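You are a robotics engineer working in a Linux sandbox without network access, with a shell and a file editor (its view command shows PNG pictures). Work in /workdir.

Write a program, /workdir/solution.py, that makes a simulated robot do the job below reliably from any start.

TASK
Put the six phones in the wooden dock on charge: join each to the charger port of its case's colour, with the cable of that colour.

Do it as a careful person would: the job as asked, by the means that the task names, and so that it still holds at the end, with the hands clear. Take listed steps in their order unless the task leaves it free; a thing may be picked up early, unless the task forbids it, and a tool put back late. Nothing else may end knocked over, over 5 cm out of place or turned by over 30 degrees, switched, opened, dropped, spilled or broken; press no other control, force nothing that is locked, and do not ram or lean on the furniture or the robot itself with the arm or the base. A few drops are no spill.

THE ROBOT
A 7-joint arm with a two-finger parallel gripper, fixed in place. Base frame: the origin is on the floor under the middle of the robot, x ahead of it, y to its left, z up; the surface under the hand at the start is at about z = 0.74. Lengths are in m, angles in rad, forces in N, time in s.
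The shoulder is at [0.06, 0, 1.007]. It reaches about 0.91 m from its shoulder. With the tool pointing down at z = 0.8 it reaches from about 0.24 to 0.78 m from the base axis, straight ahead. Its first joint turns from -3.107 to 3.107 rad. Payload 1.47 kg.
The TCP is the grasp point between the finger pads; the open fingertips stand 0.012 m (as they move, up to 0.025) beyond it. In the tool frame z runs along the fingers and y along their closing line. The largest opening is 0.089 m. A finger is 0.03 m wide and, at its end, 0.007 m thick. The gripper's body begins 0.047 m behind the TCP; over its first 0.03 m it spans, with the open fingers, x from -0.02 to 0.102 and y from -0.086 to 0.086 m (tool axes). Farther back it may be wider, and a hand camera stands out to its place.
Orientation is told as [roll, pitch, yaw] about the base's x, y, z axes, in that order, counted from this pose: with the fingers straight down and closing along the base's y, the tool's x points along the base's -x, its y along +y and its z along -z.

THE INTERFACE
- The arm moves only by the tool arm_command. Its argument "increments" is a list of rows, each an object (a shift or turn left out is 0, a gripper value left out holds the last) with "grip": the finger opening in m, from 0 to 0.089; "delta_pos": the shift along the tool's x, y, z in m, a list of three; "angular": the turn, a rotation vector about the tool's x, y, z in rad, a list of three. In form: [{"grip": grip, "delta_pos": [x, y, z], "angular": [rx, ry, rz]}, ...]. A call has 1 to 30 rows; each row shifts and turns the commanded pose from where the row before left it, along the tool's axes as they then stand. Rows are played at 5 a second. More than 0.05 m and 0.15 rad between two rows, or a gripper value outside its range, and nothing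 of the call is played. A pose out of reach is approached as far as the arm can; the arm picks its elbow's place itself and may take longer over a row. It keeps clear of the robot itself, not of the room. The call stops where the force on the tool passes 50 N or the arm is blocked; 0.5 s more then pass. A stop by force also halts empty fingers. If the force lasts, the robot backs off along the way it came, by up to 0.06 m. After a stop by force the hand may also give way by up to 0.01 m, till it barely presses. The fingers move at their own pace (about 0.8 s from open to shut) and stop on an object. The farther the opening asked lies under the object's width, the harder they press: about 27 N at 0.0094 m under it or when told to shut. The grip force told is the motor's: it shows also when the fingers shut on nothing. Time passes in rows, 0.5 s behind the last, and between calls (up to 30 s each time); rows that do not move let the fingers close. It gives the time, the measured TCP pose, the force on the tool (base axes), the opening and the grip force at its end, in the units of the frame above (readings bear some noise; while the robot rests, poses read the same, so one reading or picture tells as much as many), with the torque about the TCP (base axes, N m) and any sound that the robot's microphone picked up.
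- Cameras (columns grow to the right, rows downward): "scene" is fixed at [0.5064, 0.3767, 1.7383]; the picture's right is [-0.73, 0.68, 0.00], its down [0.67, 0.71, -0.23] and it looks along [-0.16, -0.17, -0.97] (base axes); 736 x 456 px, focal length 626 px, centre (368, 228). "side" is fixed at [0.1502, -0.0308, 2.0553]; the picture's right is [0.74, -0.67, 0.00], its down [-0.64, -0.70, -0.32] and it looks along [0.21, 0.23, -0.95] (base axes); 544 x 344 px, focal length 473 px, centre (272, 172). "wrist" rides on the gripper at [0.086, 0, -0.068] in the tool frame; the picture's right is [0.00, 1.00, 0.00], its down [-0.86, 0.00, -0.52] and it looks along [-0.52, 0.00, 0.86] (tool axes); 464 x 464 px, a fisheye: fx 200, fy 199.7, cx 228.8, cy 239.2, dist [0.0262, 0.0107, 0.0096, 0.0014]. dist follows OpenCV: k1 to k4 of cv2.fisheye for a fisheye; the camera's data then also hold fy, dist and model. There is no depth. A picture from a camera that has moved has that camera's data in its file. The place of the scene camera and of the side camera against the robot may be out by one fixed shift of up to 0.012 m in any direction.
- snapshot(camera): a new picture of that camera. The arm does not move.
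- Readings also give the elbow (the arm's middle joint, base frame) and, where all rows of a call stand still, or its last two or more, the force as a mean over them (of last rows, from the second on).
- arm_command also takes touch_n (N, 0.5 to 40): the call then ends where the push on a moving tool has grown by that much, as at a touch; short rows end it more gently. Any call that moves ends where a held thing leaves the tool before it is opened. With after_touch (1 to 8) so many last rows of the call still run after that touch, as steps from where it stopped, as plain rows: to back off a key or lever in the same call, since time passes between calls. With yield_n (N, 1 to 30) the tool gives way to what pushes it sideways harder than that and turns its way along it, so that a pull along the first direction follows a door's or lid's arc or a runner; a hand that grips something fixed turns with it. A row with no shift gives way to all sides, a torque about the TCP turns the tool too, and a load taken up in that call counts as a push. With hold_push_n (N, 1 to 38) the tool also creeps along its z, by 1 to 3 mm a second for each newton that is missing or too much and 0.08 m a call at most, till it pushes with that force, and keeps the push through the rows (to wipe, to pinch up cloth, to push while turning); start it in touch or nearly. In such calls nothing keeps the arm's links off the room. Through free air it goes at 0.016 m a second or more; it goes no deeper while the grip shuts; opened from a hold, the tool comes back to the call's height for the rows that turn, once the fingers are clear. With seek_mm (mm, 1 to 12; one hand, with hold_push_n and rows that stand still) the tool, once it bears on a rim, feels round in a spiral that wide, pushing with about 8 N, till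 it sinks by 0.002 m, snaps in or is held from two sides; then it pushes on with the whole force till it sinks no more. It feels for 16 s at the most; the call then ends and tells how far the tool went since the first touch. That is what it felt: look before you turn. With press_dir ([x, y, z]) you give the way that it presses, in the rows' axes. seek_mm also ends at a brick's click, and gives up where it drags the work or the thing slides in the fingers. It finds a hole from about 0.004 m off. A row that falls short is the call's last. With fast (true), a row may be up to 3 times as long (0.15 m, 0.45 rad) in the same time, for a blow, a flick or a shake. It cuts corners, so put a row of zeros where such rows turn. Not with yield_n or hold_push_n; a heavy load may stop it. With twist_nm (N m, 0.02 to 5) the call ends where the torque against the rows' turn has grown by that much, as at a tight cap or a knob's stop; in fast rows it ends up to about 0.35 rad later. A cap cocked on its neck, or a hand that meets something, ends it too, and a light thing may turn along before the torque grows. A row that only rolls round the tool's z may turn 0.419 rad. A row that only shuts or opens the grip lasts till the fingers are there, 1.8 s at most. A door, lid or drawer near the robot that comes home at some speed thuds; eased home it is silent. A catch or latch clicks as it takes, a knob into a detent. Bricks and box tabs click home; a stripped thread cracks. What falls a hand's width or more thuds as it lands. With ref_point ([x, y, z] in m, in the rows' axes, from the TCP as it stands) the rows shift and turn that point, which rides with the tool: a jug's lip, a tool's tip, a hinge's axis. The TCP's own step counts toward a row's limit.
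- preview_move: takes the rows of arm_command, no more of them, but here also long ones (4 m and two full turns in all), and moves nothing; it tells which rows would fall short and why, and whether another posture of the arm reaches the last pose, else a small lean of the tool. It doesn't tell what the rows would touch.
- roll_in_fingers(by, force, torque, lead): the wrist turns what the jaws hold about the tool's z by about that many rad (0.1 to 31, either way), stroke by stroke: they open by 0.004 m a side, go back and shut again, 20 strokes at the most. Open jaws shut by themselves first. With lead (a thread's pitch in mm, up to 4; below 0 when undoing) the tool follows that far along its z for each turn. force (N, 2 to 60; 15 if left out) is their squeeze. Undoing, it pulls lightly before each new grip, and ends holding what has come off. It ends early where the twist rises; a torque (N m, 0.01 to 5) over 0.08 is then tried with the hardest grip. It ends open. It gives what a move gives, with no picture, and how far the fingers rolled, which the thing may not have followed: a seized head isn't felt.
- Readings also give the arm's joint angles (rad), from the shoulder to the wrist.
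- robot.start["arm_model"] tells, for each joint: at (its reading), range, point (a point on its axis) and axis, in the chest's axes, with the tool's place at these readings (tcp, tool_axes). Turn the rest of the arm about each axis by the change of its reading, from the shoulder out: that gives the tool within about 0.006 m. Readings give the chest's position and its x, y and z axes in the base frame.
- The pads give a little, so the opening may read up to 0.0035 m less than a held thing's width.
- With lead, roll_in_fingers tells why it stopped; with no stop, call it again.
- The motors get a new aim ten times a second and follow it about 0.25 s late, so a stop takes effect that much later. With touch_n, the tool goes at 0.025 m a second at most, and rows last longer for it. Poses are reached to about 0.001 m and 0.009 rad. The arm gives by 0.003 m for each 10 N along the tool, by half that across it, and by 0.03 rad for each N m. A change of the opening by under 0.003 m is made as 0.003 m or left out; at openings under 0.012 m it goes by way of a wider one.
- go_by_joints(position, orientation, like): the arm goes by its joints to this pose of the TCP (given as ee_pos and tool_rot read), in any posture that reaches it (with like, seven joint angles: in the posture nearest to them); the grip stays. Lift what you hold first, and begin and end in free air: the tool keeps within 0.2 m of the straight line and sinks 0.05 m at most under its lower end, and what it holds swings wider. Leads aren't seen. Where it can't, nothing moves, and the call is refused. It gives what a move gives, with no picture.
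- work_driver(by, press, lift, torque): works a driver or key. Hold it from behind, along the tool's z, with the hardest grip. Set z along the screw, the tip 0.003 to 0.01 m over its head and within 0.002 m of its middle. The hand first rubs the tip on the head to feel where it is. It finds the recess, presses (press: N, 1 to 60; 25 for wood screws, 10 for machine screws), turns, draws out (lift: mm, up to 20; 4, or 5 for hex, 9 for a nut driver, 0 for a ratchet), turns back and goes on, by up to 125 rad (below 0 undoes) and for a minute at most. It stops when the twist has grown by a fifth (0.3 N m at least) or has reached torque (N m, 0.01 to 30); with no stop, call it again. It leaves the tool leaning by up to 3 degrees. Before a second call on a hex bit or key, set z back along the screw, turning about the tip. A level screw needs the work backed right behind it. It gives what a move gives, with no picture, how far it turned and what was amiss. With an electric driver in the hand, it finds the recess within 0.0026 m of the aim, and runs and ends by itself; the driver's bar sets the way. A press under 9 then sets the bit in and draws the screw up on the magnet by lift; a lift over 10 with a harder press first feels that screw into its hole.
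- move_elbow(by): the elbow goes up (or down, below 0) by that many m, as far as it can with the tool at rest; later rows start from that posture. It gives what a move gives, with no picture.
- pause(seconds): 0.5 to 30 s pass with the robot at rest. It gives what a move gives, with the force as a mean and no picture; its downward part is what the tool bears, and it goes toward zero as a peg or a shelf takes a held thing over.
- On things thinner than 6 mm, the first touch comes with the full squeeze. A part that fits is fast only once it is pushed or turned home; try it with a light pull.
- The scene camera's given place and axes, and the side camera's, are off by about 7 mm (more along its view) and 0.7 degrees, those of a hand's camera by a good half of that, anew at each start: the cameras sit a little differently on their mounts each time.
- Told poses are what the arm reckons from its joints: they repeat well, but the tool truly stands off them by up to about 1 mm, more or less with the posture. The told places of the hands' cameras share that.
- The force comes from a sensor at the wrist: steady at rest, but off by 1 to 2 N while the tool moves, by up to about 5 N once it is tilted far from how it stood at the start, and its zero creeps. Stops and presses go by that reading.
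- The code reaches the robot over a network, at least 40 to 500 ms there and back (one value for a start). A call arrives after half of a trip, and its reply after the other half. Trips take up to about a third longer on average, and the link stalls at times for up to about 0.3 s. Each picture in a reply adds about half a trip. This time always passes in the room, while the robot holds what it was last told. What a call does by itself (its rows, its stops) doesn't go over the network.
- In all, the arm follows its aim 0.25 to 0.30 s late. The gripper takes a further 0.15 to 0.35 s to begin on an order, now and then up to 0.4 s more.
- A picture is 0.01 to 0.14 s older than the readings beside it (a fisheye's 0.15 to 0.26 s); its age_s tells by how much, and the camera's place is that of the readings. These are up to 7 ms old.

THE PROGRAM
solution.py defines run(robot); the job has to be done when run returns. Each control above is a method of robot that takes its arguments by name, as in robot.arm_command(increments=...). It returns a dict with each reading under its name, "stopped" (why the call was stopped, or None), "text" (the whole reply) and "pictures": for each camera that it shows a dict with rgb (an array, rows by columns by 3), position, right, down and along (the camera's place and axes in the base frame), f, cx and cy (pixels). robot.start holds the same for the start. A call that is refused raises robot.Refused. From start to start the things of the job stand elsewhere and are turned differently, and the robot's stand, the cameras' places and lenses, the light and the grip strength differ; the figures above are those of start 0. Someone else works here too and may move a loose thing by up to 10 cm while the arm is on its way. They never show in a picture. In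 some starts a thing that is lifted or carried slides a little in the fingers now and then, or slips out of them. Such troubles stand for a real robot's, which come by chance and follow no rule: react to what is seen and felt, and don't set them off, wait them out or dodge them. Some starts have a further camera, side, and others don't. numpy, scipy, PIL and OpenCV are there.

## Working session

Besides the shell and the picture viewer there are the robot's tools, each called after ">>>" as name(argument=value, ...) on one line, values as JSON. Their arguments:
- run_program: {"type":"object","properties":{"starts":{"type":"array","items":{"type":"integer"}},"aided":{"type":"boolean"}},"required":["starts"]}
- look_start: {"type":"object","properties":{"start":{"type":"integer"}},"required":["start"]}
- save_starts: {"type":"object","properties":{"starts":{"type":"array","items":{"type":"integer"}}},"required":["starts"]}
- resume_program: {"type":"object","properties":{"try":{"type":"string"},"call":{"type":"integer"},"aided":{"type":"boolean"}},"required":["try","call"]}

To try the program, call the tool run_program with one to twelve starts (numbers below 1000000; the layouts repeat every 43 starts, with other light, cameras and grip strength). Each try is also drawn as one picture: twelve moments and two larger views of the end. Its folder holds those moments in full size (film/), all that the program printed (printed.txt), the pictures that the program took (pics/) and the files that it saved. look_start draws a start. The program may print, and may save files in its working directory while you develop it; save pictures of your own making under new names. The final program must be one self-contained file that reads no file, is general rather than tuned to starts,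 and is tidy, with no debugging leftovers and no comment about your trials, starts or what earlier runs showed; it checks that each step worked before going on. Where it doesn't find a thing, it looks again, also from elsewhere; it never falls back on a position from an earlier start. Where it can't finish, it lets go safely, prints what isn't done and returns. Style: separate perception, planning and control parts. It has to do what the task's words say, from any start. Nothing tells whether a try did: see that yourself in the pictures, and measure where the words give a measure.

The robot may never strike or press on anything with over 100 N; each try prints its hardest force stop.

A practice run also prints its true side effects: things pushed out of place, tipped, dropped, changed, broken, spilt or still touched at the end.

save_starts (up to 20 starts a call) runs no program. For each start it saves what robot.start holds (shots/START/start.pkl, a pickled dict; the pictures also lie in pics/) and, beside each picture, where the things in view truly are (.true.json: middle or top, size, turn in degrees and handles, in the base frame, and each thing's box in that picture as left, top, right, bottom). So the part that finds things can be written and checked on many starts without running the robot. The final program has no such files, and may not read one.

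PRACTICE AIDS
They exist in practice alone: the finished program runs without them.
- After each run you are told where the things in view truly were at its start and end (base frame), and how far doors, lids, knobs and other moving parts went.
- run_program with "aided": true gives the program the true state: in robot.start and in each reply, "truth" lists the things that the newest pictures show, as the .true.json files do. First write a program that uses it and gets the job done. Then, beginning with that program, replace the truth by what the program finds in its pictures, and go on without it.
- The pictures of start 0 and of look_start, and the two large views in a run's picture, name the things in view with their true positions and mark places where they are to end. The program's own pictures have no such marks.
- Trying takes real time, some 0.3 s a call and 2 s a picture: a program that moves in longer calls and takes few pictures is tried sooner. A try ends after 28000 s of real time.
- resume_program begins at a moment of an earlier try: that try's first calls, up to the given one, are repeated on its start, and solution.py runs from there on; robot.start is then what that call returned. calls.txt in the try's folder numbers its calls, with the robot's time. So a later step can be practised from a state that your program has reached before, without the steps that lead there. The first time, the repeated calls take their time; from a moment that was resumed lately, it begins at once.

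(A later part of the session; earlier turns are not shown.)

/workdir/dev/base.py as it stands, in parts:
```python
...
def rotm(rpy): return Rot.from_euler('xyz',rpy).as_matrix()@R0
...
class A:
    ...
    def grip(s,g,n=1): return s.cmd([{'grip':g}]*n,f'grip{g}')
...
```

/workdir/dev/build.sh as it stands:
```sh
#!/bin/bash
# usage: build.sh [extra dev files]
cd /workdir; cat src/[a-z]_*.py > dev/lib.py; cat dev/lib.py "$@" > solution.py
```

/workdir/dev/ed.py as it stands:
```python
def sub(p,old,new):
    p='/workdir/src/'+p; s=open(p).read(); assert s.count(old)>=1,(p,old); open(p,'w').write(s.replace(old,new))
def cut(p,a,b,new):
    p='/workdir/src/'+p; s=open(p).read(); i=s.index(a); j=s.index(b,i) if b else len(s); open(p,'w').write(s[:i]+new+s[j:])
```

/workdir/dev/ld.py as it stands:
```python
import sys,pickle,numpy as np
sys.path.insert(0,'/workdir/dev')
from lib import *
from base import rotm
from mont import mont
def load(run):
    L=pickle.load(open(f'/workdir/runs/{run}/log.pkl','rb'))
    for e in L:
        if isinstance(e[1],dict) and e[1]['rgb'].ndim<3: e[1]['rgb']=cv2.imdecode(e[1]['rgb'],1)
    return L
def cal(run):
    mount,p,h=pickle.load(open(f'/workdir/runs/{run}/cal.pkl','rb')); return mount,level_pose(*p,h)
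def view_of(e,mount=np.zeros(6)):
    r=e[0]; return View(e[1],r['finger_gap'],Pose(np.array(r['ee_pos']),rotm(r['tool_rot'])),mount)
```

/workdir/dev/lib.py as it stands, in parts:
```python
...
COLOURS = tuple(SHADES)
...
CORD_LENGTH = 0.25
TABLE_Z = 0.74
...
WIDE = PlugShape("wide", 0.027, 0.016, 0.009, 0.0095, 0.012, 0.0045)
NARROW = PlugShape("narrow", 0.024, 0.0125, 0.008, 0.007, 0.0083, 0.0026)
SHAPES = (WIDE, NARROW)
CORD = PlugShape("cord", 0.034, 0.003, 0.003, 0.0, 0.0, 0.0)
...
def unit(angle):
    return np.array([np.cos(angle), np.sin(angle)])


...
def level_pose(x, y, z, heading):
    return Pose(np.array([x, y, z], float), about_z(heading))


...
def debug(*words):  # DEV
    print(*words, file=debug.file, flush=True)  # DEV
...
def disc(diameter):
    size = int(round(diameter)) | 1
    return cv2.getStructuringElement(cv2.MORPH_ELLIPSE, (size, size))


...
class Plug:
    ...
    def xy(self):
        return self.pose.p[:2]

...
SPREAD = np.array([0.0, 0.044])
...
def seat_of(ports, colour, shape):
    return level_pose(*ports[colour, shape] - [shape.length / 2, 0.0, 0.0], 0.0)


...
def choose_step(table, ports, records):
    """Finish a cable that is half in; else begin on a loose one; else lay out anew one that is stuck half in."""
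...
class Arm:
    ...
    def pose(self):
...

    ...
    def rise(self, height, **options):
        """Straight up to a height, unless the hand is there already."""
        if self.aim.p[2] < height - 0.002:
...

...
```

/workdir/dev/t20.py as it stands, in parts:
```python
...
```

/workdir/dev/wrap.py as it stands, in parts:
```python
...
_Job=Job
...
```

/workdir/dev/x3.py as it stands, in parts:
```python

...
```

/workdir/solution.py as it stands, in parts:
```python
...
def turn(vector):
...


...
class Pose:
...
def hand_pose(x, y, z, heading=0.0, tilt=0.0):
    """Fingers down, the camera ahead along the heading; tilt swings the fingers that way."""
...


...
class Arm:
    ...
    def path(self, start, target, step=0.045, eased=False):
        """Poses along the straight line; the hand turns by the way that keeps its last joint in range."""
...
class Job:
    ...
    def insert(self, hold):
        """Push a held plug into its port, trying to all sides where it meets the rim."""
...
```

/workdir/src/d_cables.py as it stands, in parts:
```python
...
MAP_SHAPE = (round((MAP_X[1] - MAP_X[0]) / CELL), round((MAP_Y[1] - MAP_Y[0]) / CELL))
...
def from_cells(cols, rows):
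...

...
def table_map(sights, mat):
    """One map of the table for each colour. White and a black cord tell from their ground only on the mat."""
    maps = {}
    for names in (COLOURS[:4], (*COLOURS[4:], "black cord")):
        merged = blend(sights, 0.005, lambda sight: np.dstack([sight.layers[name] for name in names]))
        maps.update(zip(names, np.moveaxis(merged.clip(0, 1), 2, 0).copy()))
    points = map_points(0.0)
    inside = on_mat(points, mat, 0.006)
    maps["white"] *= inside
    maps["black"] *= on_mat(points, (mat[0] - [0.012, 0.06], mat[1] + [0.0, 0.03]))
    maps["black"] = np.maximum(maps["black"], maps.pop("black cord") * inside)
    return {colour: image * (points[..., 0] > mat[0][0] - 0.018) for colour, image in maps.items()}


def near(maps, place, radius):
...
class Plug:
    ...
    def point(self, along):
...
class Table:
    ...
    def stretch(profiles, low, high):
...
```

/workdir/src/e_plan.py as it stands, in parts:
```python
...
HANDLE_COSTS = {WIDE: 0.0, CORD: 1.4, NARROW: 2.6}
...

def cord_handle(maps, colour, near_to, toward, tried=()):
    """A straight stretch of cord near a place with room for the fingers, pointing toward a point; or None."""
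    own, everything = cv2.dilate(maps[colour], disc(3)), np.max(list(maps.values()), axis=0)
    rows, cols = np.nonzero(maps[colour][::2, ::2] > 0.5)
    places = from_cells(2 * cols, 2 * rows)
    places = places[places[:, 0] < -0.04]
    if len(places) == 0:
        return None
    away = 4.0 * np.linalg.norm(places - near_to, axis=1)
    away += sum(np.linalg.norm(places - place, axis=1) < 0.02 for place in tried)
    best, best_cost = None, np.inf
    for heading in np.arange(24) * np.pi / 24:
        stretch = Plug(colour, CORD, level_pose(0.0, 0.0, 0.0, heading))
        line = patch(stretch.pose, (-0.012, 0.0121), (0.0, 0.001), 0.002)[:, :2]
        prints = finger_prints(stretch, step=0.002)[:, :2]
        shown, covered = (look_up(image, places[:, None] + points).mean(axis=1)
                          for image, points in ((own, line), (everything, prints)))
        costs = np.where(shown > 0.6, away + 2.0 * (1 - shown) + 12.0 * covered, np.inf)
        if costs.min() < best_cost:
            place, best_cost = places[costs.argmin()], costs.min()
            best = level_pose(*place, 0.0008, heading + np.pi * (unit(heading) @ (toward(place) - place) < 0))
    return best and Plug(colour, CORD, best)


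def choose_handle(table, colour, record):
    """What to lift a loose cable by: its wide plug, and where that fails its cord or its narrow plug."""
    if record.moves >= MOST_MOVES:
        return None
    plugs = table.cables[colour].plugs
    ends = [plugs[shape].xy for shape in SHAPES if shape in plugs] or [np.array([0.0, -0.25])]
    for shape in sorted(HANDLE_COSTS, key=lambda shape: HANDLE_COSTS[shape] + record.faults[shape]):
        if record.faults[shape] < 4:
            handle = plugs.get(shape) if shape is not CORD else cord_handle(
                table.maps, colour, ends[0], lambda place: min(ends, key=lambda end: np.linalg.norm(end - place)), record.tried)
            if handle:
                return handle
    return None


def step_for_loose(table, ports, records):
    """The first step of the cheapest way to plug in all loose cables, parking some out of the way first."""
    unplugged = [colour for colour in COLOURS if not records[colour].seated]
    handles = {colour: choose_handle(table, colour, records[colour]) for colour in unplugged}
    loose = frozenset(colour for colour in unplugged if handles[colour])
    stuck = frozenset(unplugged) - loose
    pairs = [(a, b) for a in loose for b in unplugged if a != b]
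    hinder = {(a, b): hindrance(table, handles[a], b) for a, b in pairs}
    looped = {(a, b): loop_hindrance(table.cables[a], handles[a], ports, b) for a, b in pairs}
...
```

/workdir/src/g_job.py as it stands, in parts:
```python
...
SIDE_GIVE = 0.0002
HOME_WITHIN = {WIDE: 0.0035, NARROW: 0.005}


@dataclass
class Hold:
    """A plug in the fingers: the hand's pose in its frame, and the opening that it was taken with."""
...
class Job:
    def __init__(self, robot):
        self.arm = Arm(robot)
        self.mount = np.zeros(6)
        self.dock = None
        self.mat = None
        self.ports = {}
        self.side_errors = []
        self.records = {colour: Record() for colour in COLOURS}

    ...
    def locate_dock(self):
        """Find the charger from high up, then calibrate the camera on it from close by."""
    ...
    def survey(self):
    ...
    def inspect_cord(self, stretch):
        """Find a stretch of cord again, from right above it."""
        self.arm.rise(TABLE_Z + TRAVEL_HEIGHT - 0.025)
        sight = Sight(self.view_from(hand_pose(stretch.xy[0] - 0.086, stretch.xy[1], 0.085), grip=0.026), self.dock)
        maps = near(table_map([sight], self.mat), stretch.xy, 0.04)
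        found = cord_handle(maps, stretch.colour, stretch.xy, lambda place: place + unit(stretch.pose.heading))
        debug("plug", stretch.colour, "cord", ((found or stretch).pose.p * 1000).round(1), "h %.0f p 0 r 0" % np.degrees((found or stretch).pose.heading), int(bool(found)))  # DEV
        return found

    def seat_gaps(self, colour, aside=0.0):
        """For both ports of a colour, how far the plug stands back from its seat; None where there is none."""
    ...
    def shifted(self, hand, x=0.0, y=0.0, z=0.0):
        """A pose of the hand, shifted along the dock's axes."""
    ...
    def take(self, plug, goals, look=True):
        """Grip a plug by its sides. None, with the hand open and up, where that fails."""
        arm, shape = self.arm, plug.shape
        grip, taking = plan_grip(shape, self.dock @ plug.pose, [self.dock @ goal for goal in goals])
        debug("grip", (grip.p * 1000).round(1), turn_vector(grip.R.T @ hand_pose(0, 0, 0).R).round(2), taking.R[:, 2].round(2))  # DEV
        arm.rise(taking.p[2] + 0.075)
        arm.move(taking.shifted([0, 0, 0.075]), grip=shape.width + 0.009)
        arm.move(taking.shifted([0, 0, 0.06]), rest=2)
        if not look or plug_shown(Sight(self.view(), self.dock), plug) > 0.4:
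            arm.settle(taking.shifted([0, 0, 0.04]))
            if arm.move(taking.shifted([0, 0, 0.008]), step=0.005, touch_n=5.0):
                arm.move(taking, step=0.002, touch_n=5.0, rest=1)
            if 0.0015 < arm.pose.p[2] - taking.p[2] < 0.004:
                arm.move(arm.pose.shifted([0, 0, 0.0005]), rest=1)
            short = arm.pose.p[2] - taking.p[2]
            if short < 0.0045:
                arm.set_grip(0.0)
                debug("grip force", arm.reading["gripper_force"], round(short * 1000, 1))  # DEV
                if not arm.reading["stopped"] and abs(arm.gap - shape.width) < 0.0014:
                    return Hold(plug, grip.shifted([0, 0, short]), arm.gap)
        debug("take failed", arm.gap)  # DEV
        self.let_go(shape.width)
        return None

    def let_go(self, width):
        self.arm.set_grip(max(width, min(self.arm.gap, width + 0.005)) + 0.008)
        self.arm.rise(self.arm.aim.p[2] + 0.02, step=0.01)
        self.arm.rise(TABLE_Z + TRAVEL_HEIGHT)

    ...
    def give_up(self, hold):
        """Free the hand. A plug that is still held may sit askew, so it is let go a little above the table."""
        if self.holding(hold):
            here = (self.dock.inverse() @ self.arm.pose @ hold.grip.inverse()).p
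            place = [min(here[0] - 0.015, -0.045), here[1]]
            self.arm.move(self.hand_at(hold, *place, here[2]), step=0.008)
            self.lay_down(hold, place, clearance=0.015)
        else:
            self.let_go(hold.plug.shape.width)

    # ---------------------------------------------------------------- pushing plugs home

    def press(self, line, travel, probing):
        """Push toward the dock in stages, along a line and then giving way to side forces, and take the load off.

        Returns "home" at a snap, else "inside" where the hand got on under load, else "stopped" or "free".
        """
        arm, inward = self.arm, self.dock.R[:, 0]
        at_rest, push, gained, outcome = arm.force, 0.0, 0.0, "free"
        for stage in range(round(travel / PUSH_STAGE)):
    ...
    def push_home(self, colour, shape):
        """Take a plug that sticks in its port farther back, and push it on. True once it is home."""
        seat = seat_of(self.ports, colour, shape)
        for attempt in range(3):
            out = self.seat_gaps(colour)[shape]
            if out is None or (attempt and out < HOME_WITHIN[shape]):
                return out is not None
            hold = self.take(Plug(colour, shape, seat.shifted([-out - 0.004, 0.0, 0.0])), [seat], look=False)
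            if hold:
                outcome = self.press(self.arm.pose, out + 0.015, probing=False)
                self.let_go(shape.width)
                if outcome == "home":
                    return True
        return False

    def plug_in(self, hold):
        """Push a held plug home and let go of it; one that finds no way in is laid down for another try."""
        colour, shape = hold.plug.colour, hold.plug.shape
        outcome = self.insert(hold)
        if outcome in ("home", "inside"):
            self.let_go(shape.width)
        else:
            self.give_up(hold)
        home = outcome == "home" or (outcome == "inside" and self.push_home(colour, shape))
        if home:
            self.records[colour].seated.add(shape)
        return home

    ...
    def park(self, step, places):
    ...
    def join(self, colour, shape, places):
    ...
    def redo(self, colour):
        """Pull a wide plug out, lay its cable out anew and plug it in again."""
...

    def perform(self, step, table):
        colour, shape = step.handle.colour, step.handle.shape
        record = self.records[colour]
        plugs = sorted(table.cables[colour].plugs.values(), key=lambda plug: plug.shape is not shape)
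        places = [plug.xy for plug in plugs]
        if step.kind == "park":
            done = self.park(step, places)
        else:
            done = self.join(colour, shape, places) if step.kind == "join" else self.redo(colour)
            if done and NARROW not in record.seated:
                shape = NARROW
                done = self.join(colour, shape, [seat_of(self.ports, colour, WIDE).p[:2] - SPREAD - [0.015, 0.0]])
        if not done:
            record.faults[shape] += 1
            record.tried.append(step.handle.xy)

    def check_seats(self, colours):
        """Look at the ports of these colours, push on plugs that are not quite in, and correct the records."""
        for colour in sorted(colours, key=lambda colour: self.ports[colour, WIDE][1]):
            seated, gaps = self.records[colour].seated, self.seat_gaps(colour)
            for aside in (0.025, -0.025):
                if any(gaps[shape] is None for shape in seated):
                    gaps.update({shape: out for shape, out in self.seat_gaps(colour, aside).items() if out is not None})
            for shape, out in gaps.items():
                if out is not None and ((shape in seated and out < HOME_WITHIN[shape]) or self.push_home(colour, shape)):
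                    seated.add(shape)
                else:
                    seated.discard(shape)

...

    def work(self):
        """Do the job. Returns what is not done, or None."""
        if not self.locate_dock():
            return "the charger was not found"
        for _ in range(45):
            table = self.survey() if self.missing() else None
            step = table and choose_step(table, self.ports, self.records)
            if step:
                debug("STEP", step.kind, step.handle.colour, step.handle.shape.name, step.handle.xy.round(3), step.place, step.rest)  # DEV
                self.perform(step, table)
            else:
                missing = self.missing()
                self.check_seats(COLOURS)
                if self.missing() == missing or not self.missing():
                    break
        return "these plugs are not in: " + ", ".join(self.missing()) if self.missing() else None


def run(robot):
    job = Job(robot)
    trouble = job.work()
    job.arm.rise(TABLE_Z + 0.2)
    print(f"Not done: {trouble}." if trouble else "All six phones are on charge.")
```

View /workdir/tmp/m.png

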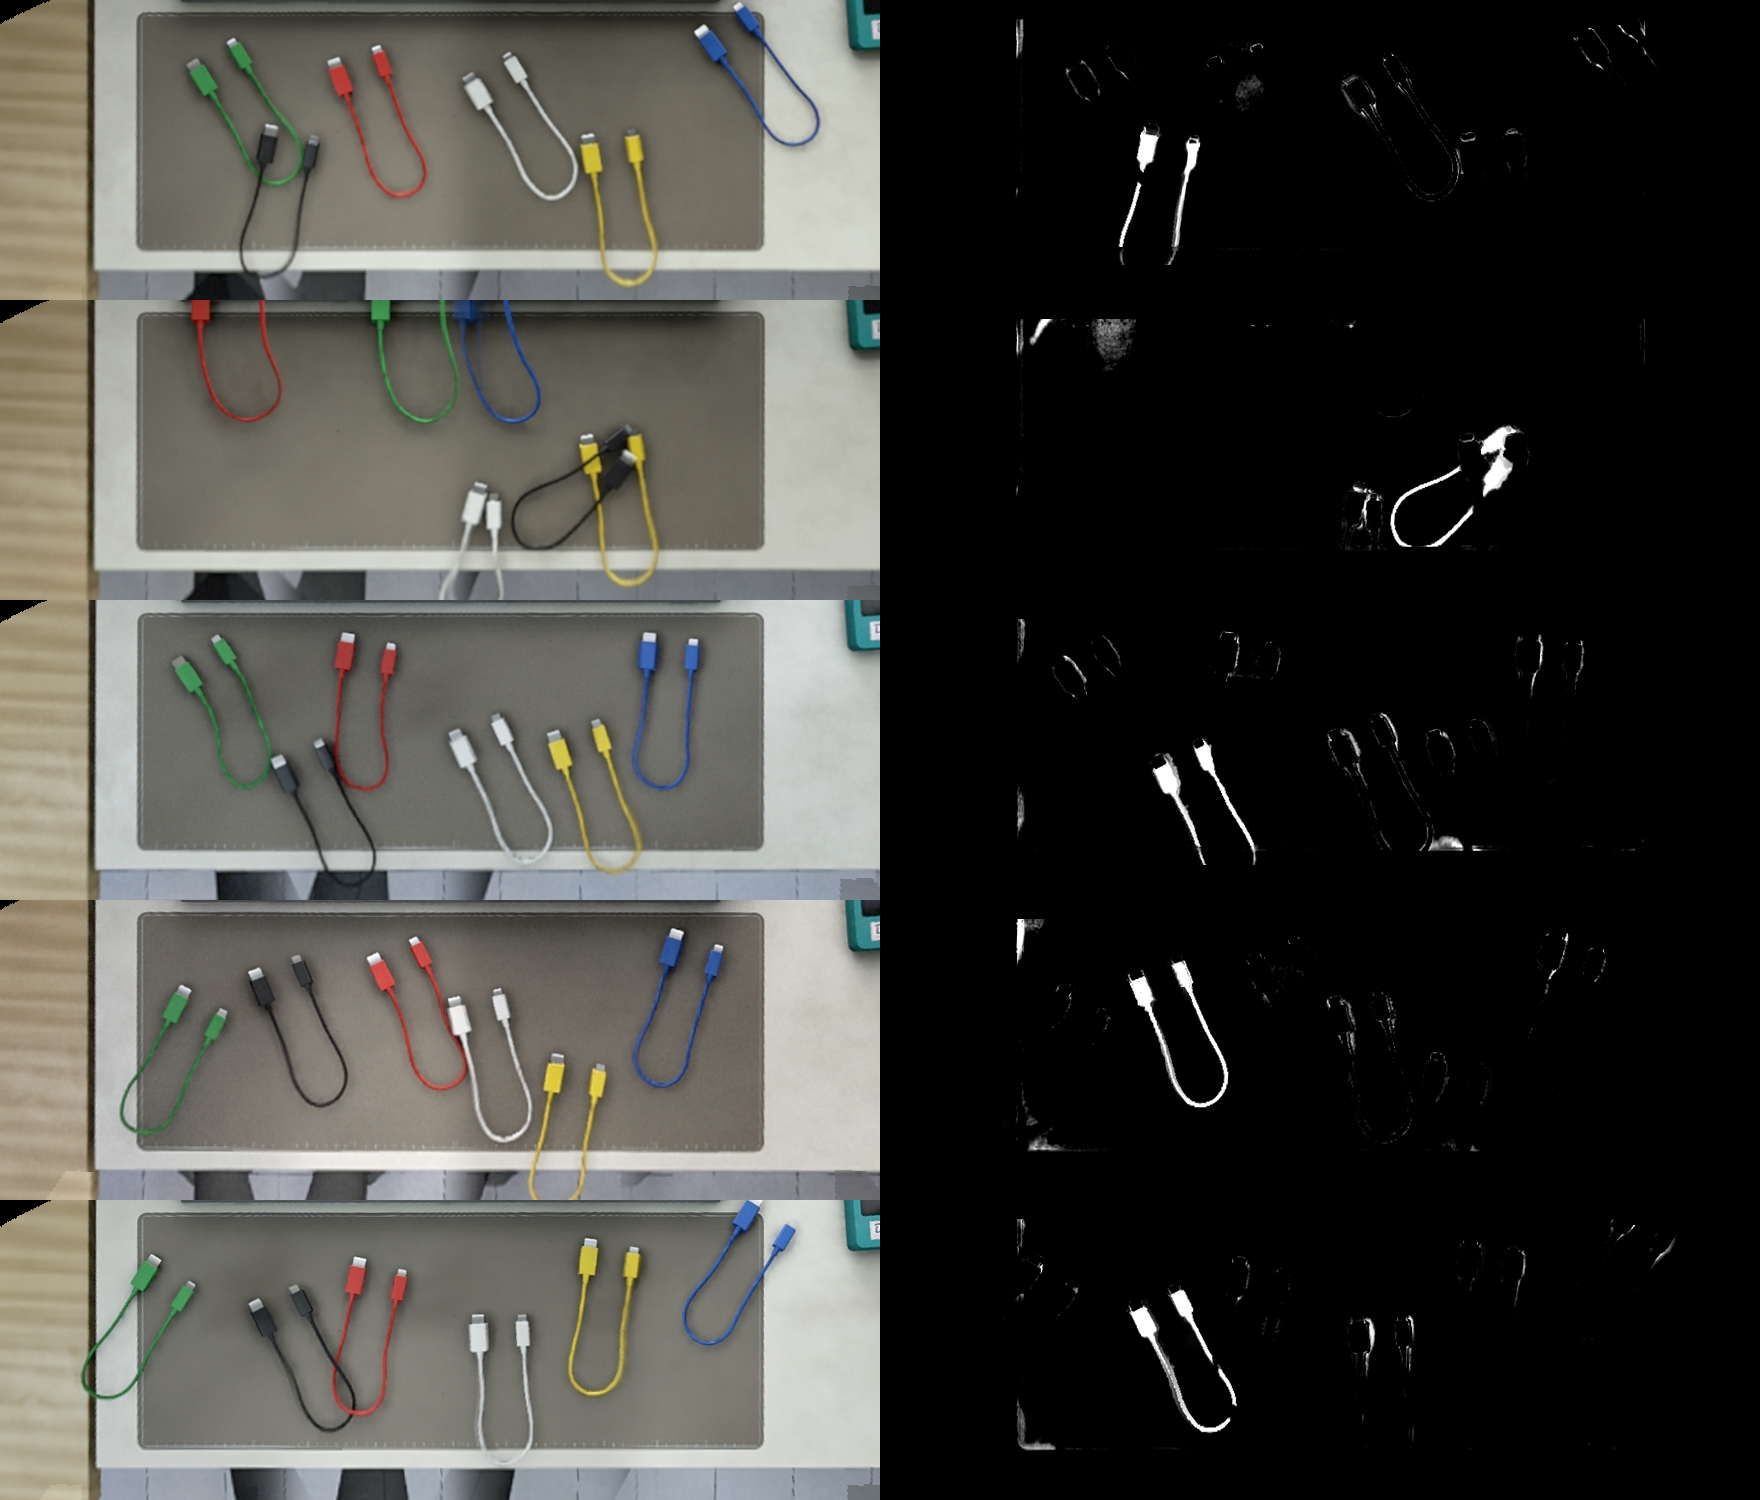

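```bash
cd /workdir/dev; cat > e1.py <<'EOF'
from ed import *
sub('d_cables.py','''    maps["black"] = np.maximum(maps["black"], maps.pop("black cord") * inside)
''','''    bodies = cv2.morphologyEx(np.max([maps[colour] for colour in COLOURS], axis=0), cv2.MORPH_OPEN, disc(7))
    maps["black"] = np.maximum(maps["black"], maps.pop("black cord") * inside * (cv2.dilate(bodies, disc(21)) < 0.5))
''')
sub('e_plan.py','''    places = places[places[:, 0] < -0.04]
''','''    places = places[(places[:, 0] < -0.04) & (np.linalg.norm(places - near_to, axis=1) < reach)]
''')
sub('e_plan.py','def cord_handle(maps, colour, near_to, toward, tried=()):','def cord_handle(maps, colour, near_to, reach, toward, tried=()):')
cut('e_plan.py','    ends = [plugs[shape].xy for shape in SHAPES if shape in plugs]','def step_for_loose','''    ends = [plugs[shape].xy for shape in SHAPES if shape in plugs]
    for shape in sorted(HANDLE_COSTS, key=lambda shape: HANDLE_COSTS[shape] + record.faults[shape]):
        handle = plugs.get(shape)
        if shape is CORD and ends:
            handle = cord_handle(table.maps, colour, ends[0], 0.6 * CORD_LENGTH, ends, record.tried)
        elif shape is CORD:
            middle = from_cells(MAP_SHAPE[1] / 2, 0)
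            handle = cord_handle(table.maps, colour, middle, np.inf, [middle], record.tried)
        if handle and record.faults[shape] < 4:
            return handle
    return None


''')
sub('e_plan.py','''            best = level_pose(*place, 0.0008, heading + np.pi * (unit(heading) @ (toward(place) - place) < 0))
''','''            ahead = min((point - place for point in toward), key=np.linalg.norm)
            best = level_pose(*place, 0.0008, heading + np.pi * (unit(heading) @ ahead < 0))
''')
sub('e_plan.py','pointing toward a point; or None.','pointing to the nearest of some points.')
sub('g_job.py','found = cord_handle(maps, stretch.colour, stretch.xy, lambda place: place + unit(stretch.pose.heading))','found = cord_handle(maps, stretch.colour, stretch.xy, 0.03, [stretch.point(0.1)[:2]])')
sub('g_job.py','maps = near(table_map([sight], self.mat), stretch.xy, 0.04)','maps = table_map([sight], self.mat)')
EOF
python3 e1.py; bash build.sh dev/wrap.py dev/x3.py; python3 t20.py black 019_start15:31 019_start15:671 017_start9:20; cp ../tmp/m.png ../tmp/m2.png;  python3 t19.py 019_start15:31 019_start15:671
```

```text
(array([-0.253, -0.564]), array([-0.018,  0.059]))
(array([-0.253, -0.564]), array([-0.018,  0.059]))
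(array([-0.252, -0.564]), array([-0.018,  0.064]))
red cord [-0.128 -0.158] [-0.03  0.04] 0.06
yellow cord [-0.192 -0.396] [-0.03 -0.04] 0.06
green cord [-0.108 -0.02 ] [-0.03  0.04] 0.06
blue cord [-0.076 -0.534] [-0.03  0.04] 0.04
white cord [-0.138 -0.306] [-0.03  0.04] 0.08
black cord [-0.2   -0.054] [-0.03  0.04] 0.05
plan 1.28 ('join', 'green')
join
red cord [-0.058 -0.002] [-0.03  0.04] 0.03
yellow cord [-0.24  -0.402] [-0.03 -0.04] 0.06
green cord [-0.058 -0.182] [-0.03  0.04] 0.03
blue cord [-0.044 -0.676] [-0.03 -0.04] 0.01
white cord [-0.24  -0.264] [-0.03  0.04] 0.05
black cord [-0.18  -0.356] [-0.03 -0.04] 0.07
plan 4.15 ('join', 'black')
join
```

View /workdir/tmp/m.png

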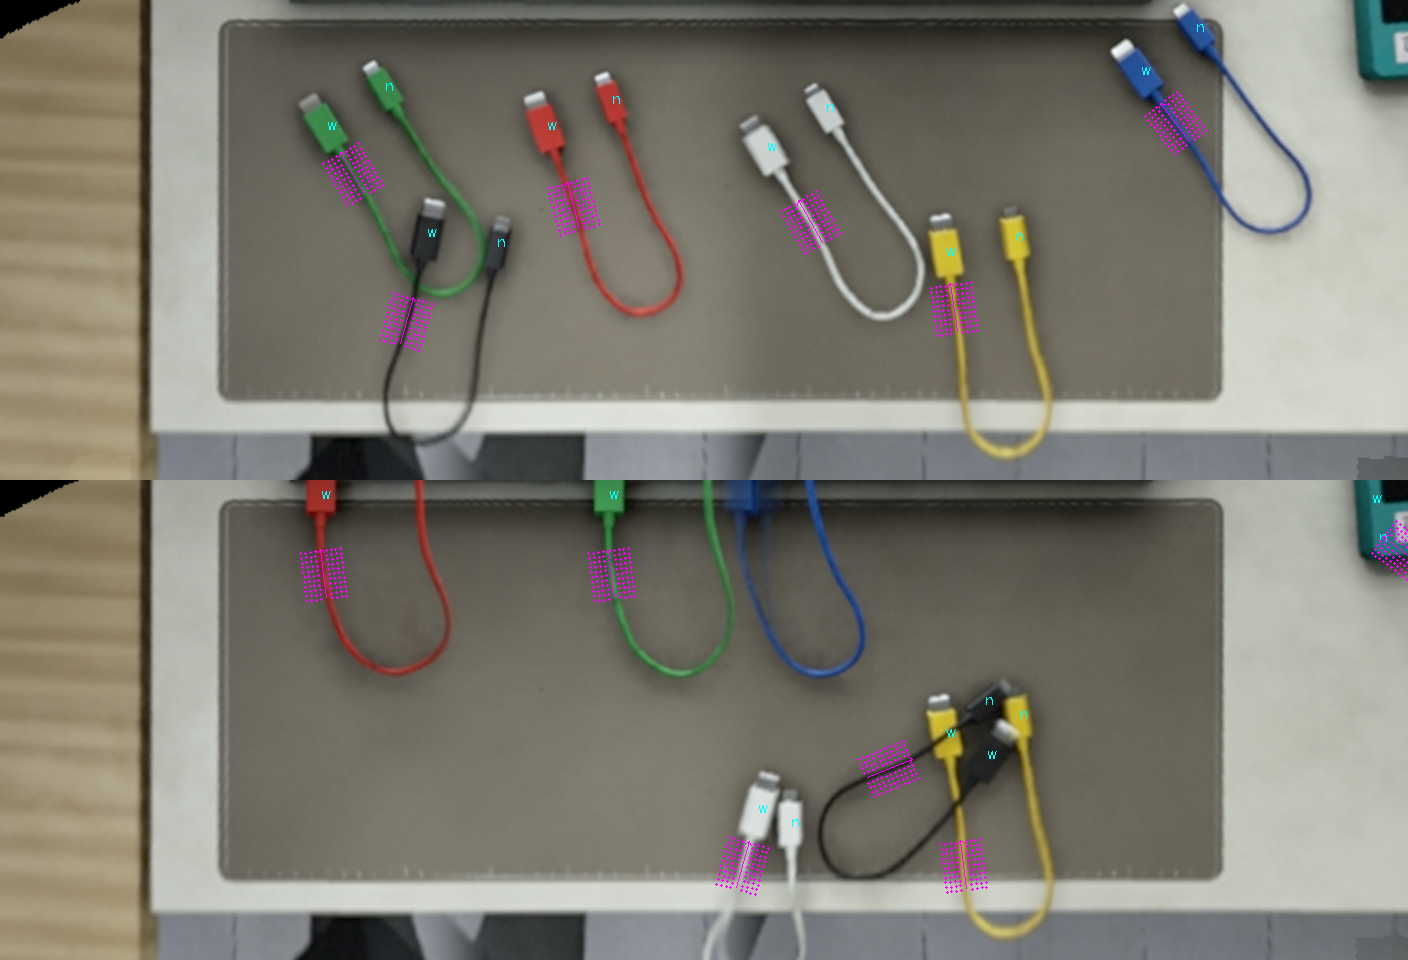

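View /workdir/tmp/m2.png

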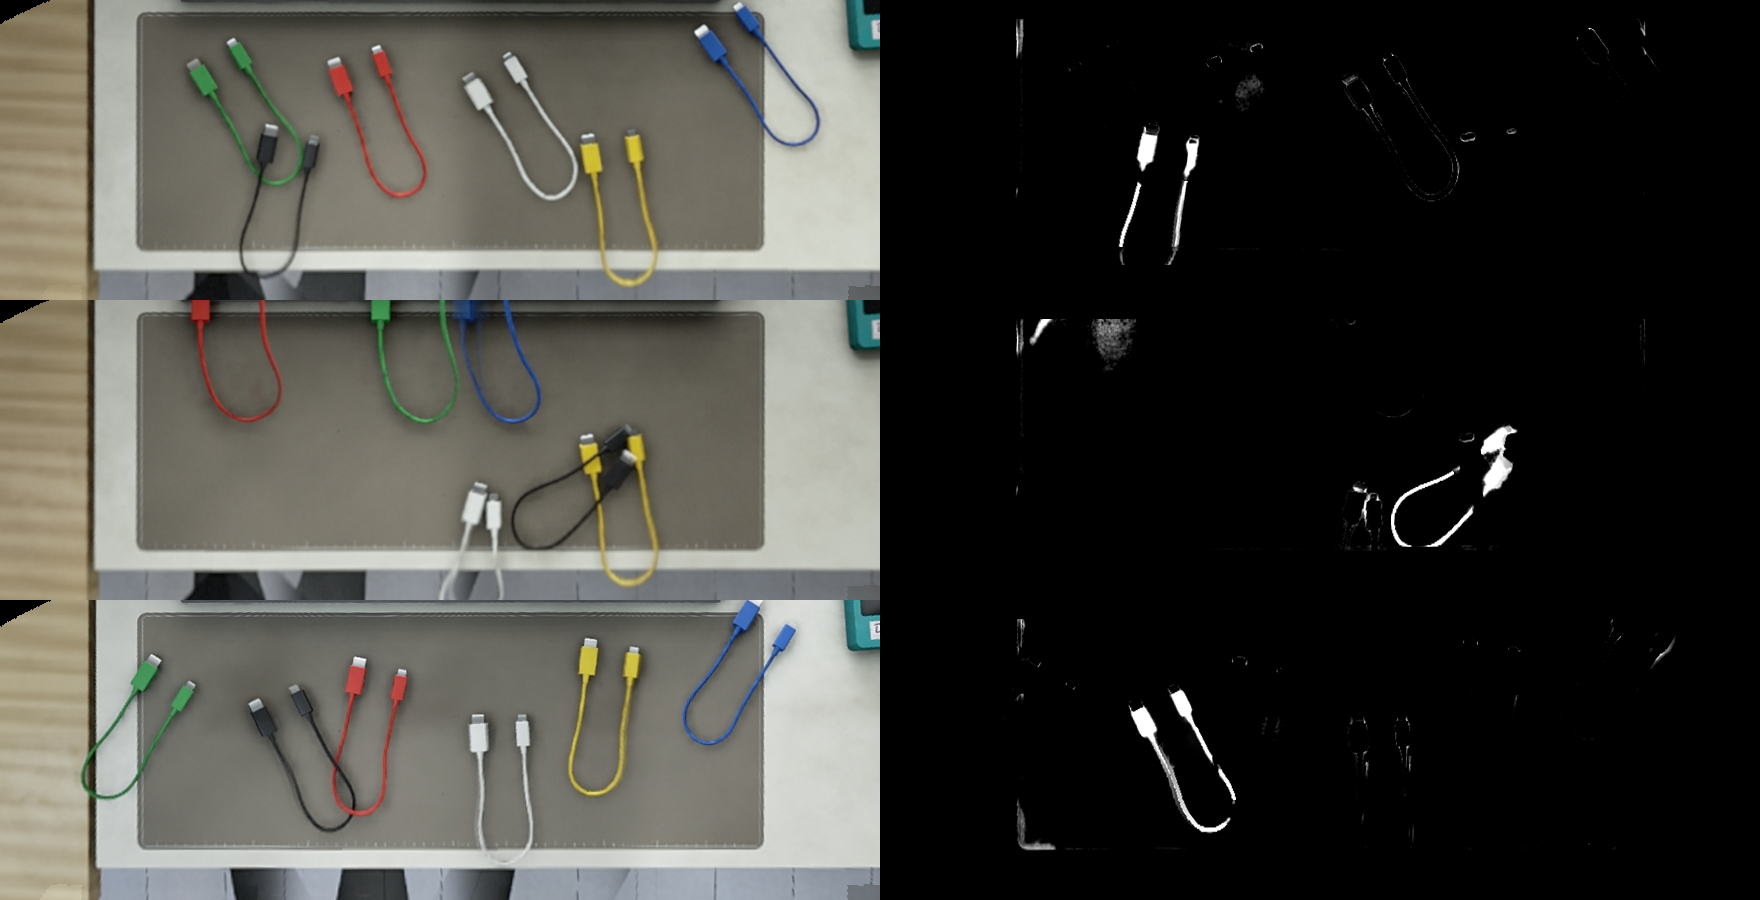

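```bash
cd /workdir/dev; cat > e1.py <<'EOF'
from ed import *
cut('g_job.py','''        seat = seat_of(self.ports, colour, shape)
        for attempt in range(3):''','    def plug_in','''        seat, pushed = seat_of(self.ports, colour, shape), False
        for _ in range(3):
            out = self.seat_gaps(colour)[shape]
            if out is None or (pushed and out < HOME_WITHIN[shape]):
                return out is not None
            if self.take(Plug(colour, shape, seat.shifted([-out - 0.004, 0.0, 0.0])), [seat], look=False):
                outcome, pushed = self.press(self.arm.pose, out + 0.015, probing=False), True
                self.let_go(shape.width)
                if outcome == "home":
                    return True
        return False

''')
sub('g_job.py','''                    return Hold(plug, grip.shifted([0, 0, short]), arm.gap)
''','''                    self.hold = Hold(plug, grip.shifted([0, 0, short]), arm.gap)
                    return self.hold
''')
sub('g_job.py','''    def let_go(self, width):
''','''    def let_go(self, width):
        self.hold = None
''')
sub('g_job.py','''        self.ports = {}
''','''        self.ports = {}
        self.hold = None
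''')
cut('g_job.py','    def perform','    def check_seats','''    def perform(self, step, table):
        """Carry out a step; after a wide plug comes its narrow one. A failure is noted for the next plan."""
        colour, shape = step.handle.colour, step.handle.shape
        record = self.records[colour]
        plugs = sorted(table.cables[colour].plugs.values(), key=lambda plug: plug.shape is not shape)
        places = [plug.xy for plug in plugs]
        done = False
        try:
            if step.kind == "park":
                done = self.park(step, places)
            elif self.join(colour, shape, places) if step.kind == "join" else self.redo(colour):
                shape, landing = NARROW, seat_of(self.ports, colour, WIDE).p[:2] - SPREAD - [0.015, 0.0]
                done = NARROW in record.seated or self.join(colour, NARROW, [landing])
        except (self.arm.robot.Refused, ValueError, cv2.error) as error:
            print(f"A step with the {colour} cable was broken off: {error}")
            debug("ERR", __import__("traceback").format_exc())  # DEV
            self.free_hand()
        if not done:
            record.faults[shape] += 1
            record.tried.append(step.handle.xy)
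            self.check_seats([colour])

''')
cut('g_job.py','    def work',None,'''    def work(self):
        if not self.locate_dock():
            print("The charger was not found.")
            return
        for _ in range(MOST_STEPS):
            table = self.survey() if self.missing() else None
            step = table and choose_step(table, self.ports, self.records)
            if step:
                debug("STEP", step.kind, step.handle.colour, step.handle.shape.name, step.handle.xy.round(3), step.place, step.rest)  # DEV
                self.perform(step, table)
            else:
                missing = self.missing()
                self.check_seats(COLOURS)
                if self.missing() == missing or not self.missing():
                    return


def run(robot):
    job = Job(robot)
    try:
        job.work()
    except (robot.Refused, ValueError, cv2.error) as error:
        print(f"The job was broken off: {error}")
        debug("ERR", __import__("traceback").format_exc())  # DEV
    job.free_hand()
    job.arm.rise(TABLE_Z + 0.2)
    missing = job.missing()
    print(f"Not done. These plugs are not in: {', '.join(missing)}." if missing else "All six phones are on charge.")
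''')
sub('g_job.py','''    # ---------------------------------------------------------------- pushing plugs home
''','''    def free_hand(self):
        self.arm.aim = self.arm.pose
        if self.hold:
            self.give_up(self.hold)

    # ---------------------------------------------------------------- pushing plugs home
''')
sub('g_job.py','''HOME_WITHIN = {WIDE: 0.0035, NARROW: 0.005}
''','''HOME_WITHIN = {WIDE: 0.0035, NARROW: 0.005}
MOST_STEPS = 45
''')
EOF
python3 e1.py; bash build.sh dev/wrap.py dev/x3.py; ls; cat t11.py; cat t12.py
```

```text
ba1.py
ba2.py
base.py
build.sh
c1.py
c2.py
c3.py
c4.py
e1.py
ed.py
geo.py
ld.py
lg.sh
lib.py
mont.py
p1.py
pin.py
pk.py
sm.py
t1.py
t10.py
t11.py
t12.py
t13.py
t14.py
t15.py
t16.py
t17.py
t18.py
t19.py
t2.py
t20.py
t3.py
t4.py
t5.py
t6.py
t7.py
t8.py
t9.py
v1.py
wrap.py
x1.py
x2.py
x3.py
from ld import *
import re,glob
np.set_printoptions(linewidth=200,precision=1,suppress=True)
for s in (0,1,2,4,6,8,9,11,12,13,14):
    run=f'017_start{s}'; L=load(run); mount,dock=cal(run)
    log=open(f'../runs/{run}/log.txt').read().split('\n'); out={}
    for i,l in enumerate(log):
        m=re.match(r'plug (\w+) (\w+)',l)
        if m: col,shape=m[1],m[2]
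        if l.startswith('STEP redo'): break
        if l.startswith('press home'):
            p=eval(re.search(r' p(\[.*?\])',log[i+1])[1]); b=COLOURS.index(col)
            out[col,shape]=p[1]+90*b+45*(shape=='narrow')
    print(s,round(dock.heading,1),'W',np.array([out.get((c,'wide'),np.nan) for c in COLOURS]),'N',np.array([out.get((c,'narrow'),np.nan) for c in COLOURS]))
from t6 import *
np.set_printoptions(linewidth=200,precision=1,suppress=True)
def inhand(run):
    L=load(run); mount,dock=cal(run); out=[]
    for l in open(f'../runs/{run}/log.txt'):
        m=re.match(r'plug (\w+) (\w+)',l)
        if m: col,shape=m[1],{'wide':WIDE,'narrow':NARROW}[m[2]]
        m=re.match(r'STEP redo (\w+)',l)
        if m: col,shape=m[1],WIDE
        m=re.match(r'grip \[(.*?)\] \[(.*?)\]',l)
        if m: g=hand_pose(*np.array(m[1].split(),float)/1000,0,-float(m[2].split()[1]))
        m=re.match(r'#(\d+) pic(\d+) .*insert',l)
        if m:
            k=int(m[2]); v=view_of(L[k],mount); P=v.hand@g.inverse()
            t=[t for t in L[k][2] or [] if t['name']==f'{col} {shape.name} plug']
            out.append([m[1],col,shape,v,P,t and (P.inverse().apply(t[0]['centre'])*1000,t[0]['tilt']),''])
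        if l.startswith('press') and out: out[-1][-1]+=l.split()[1][0]
    return out
if __name__=='__main__':
  for run in sys.argv[1:]:
    for n,col,shape,v,P,t,r in inhand(run):
        if t and (abs(t[0][2])>1.5 or abs(t[1]-90)>2 or r[0]!='h'): print(run,n,col,shape.name,t,r[:9])
```

```bash
cd /workdir/dev; cat > x4.py <<'EOF'

# ---- make the planner use the cord and the narrow plug once each
_survey=_Job.survey
def _forcing(s):
    if s.mat is None:
        a,b=np.random.default_rng(int(s.arm.robot.start['pictures']['wrist']['rgb'].sum())+1).permutation(6)[:2]
        s.records[COLOURS[a]].faults[WIDE]=2
        s.records[COLOURS[b]].faults.update({WIDE:3,CORD:2})
    return _survey(s)
_Job.survey=_forcing
EOF
cat > smoke.py <<'EOF'
# undefined names + a run against a kinematic mock that replays logged pictures
import sys,dis,builtins,types,importlib.util,os,time
os.chdir('/workdir/tmp'); sys.path.insert(0,'/workdir/dev')
spec=importlib.util.spec_from_file_location('sol','/workdir/solution.py'); S=importlib.util.module_from_spec(spec); sys.modules['sol']=S; spec.loader.exec_module(S)
used=set()
def walk(c):
    for i in dis.get_instructions(c):
        if i.opname in('LOAD_GLOBAL','LOAD_NAME'):
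            used.add(i.argval)
            if i.opname=='LOAD_GLOBAL' and not hasattr(S,i.argval) and not hasattr(builtins,i.argval): print('UNDEFINED',i.argval,c.co_name)
    for k in c.co_consts:
        if isinstance(k,types.CodeType): walk(k)
walk(compile(open('/workdir/solution.py').read(),'s','exec'))
print('unused',[n for n in vars(S) if n not in used and not n.startswith('__')])
from ld import load,cal,rotm
import numpy as np
from scipy.spatial.transform import Rotation as Ro
L=load(sys.argv[1] if len(sys.argv)>1 else '017_start1'); rng=np.random.default_rng(0)
class Mock:
    class Refused(Exception): pass
    def __init__(s): s.P=S.hand_pose(.1,.37,1.05); s.g=0.089; s.n=0; s.start=s.read(); s.start['pictures']={'wrist':L[0][1]}
    def read(s,txt=''):
        s.n+=1
        if s.n>int(os.environ.get('N',260)): raise KeyboardInterrupt
        return dict(t=s.n,ee_pos=s.P.p.tolist(),tool_rot=Ro.from_matrix(s.P.R@S.TOOL_AT_REST).as_euler('xyz').tolist(),finger_gap=s.g,contact_force=[0,0,0],gripper_force=1,stopped=None,text=txt,**{'joint angles':[0]*7})
    def go_by_joints(s,position,orientation,like): s.P=S.Pose(np.array(position),rotm(orientation)); return s.read()
    def arm_command(s,increments,**k):
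        assert 1<=len(increments)<=30
        for r in increments:
            d,a=np.array(r.get('delta_pos',[0,0,0.])),np.array(r.get('angular',[0,0,0.])); assert np.linalg.norm(d)<=.05 and np.linalg.norm(a)<=.15
            s.P=s.P@S.Pose(d,S.turn(a))
            if 'grip' in r: assert 0<=r['grip']<=.089; s.g=r['grip'] if r['grip'] else s.g-0.009
        return s.read('heard: snap' if rng.random()<.3 else '')
    def snapshot(s,camera):
        e=min((e for e in L if e[3]=='wrist'),key=lambda e:np.linalg.norm(np.array(e[0]['ee_pos'])-s.P.p)+0.1*np.linalg.norm(rotm(e[0]['tool_rot'])-s.P.R))
        return dict(s.read(),pictures={'wrist':e[1]})
t=time.time()
try: S.run(Mock())
except KeyboardInterrupt: print('cut')
print(time.time()-t)
EOF
bash build.sh dev/wrap.py dev/x3.py dev/x4.py; N=420 python3 smoke.py; grep -E '^(STEP|ERR|plug|take|Trace|DROP)' ../tmp/log.txt
```

```text
unused ['_tm']
cut
12.526994466781616
STEP join black wide [-0.031  0.048] None None
STEP join blue wide [-0.015 -0.655] None None
plug blue wide [ -15.8 -611.    63.1] h -6 p -17 r 50 0.72
STEP join yellow wide [-0.177 -0.037] None None
plug yellow wide [-175.7  -38.1    6.2] h -8 p -3 r -3 0.96
DROP 150
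STEP park white cord [-0.154 -0.038] [-0.15  0.04] [-0.18  0.  ]
plug white cord [-154.   -38.     0.8] h -128 p 0 r 0 0
STEP join red wide [-0.011  0.   ] None None
STEP park green narrow [-0.05  -0.216] [-0.12 -0.22] [-0.12 -0.26]
plug green narrow [ -50.6 -215.7    5.5] h -15 p -4 r 9 0.98
STEP join green wide [-0.011 -0.18 ] None None
plug green wide [ -26.4 -183.     6.3] h -6 p 3 r -6 0.97
STEP join green narrow [-0.05  -0.216] None None
plug green narrow [ -50.6 -215.7    5.5] h -15 p -4 r 9 0.98
```

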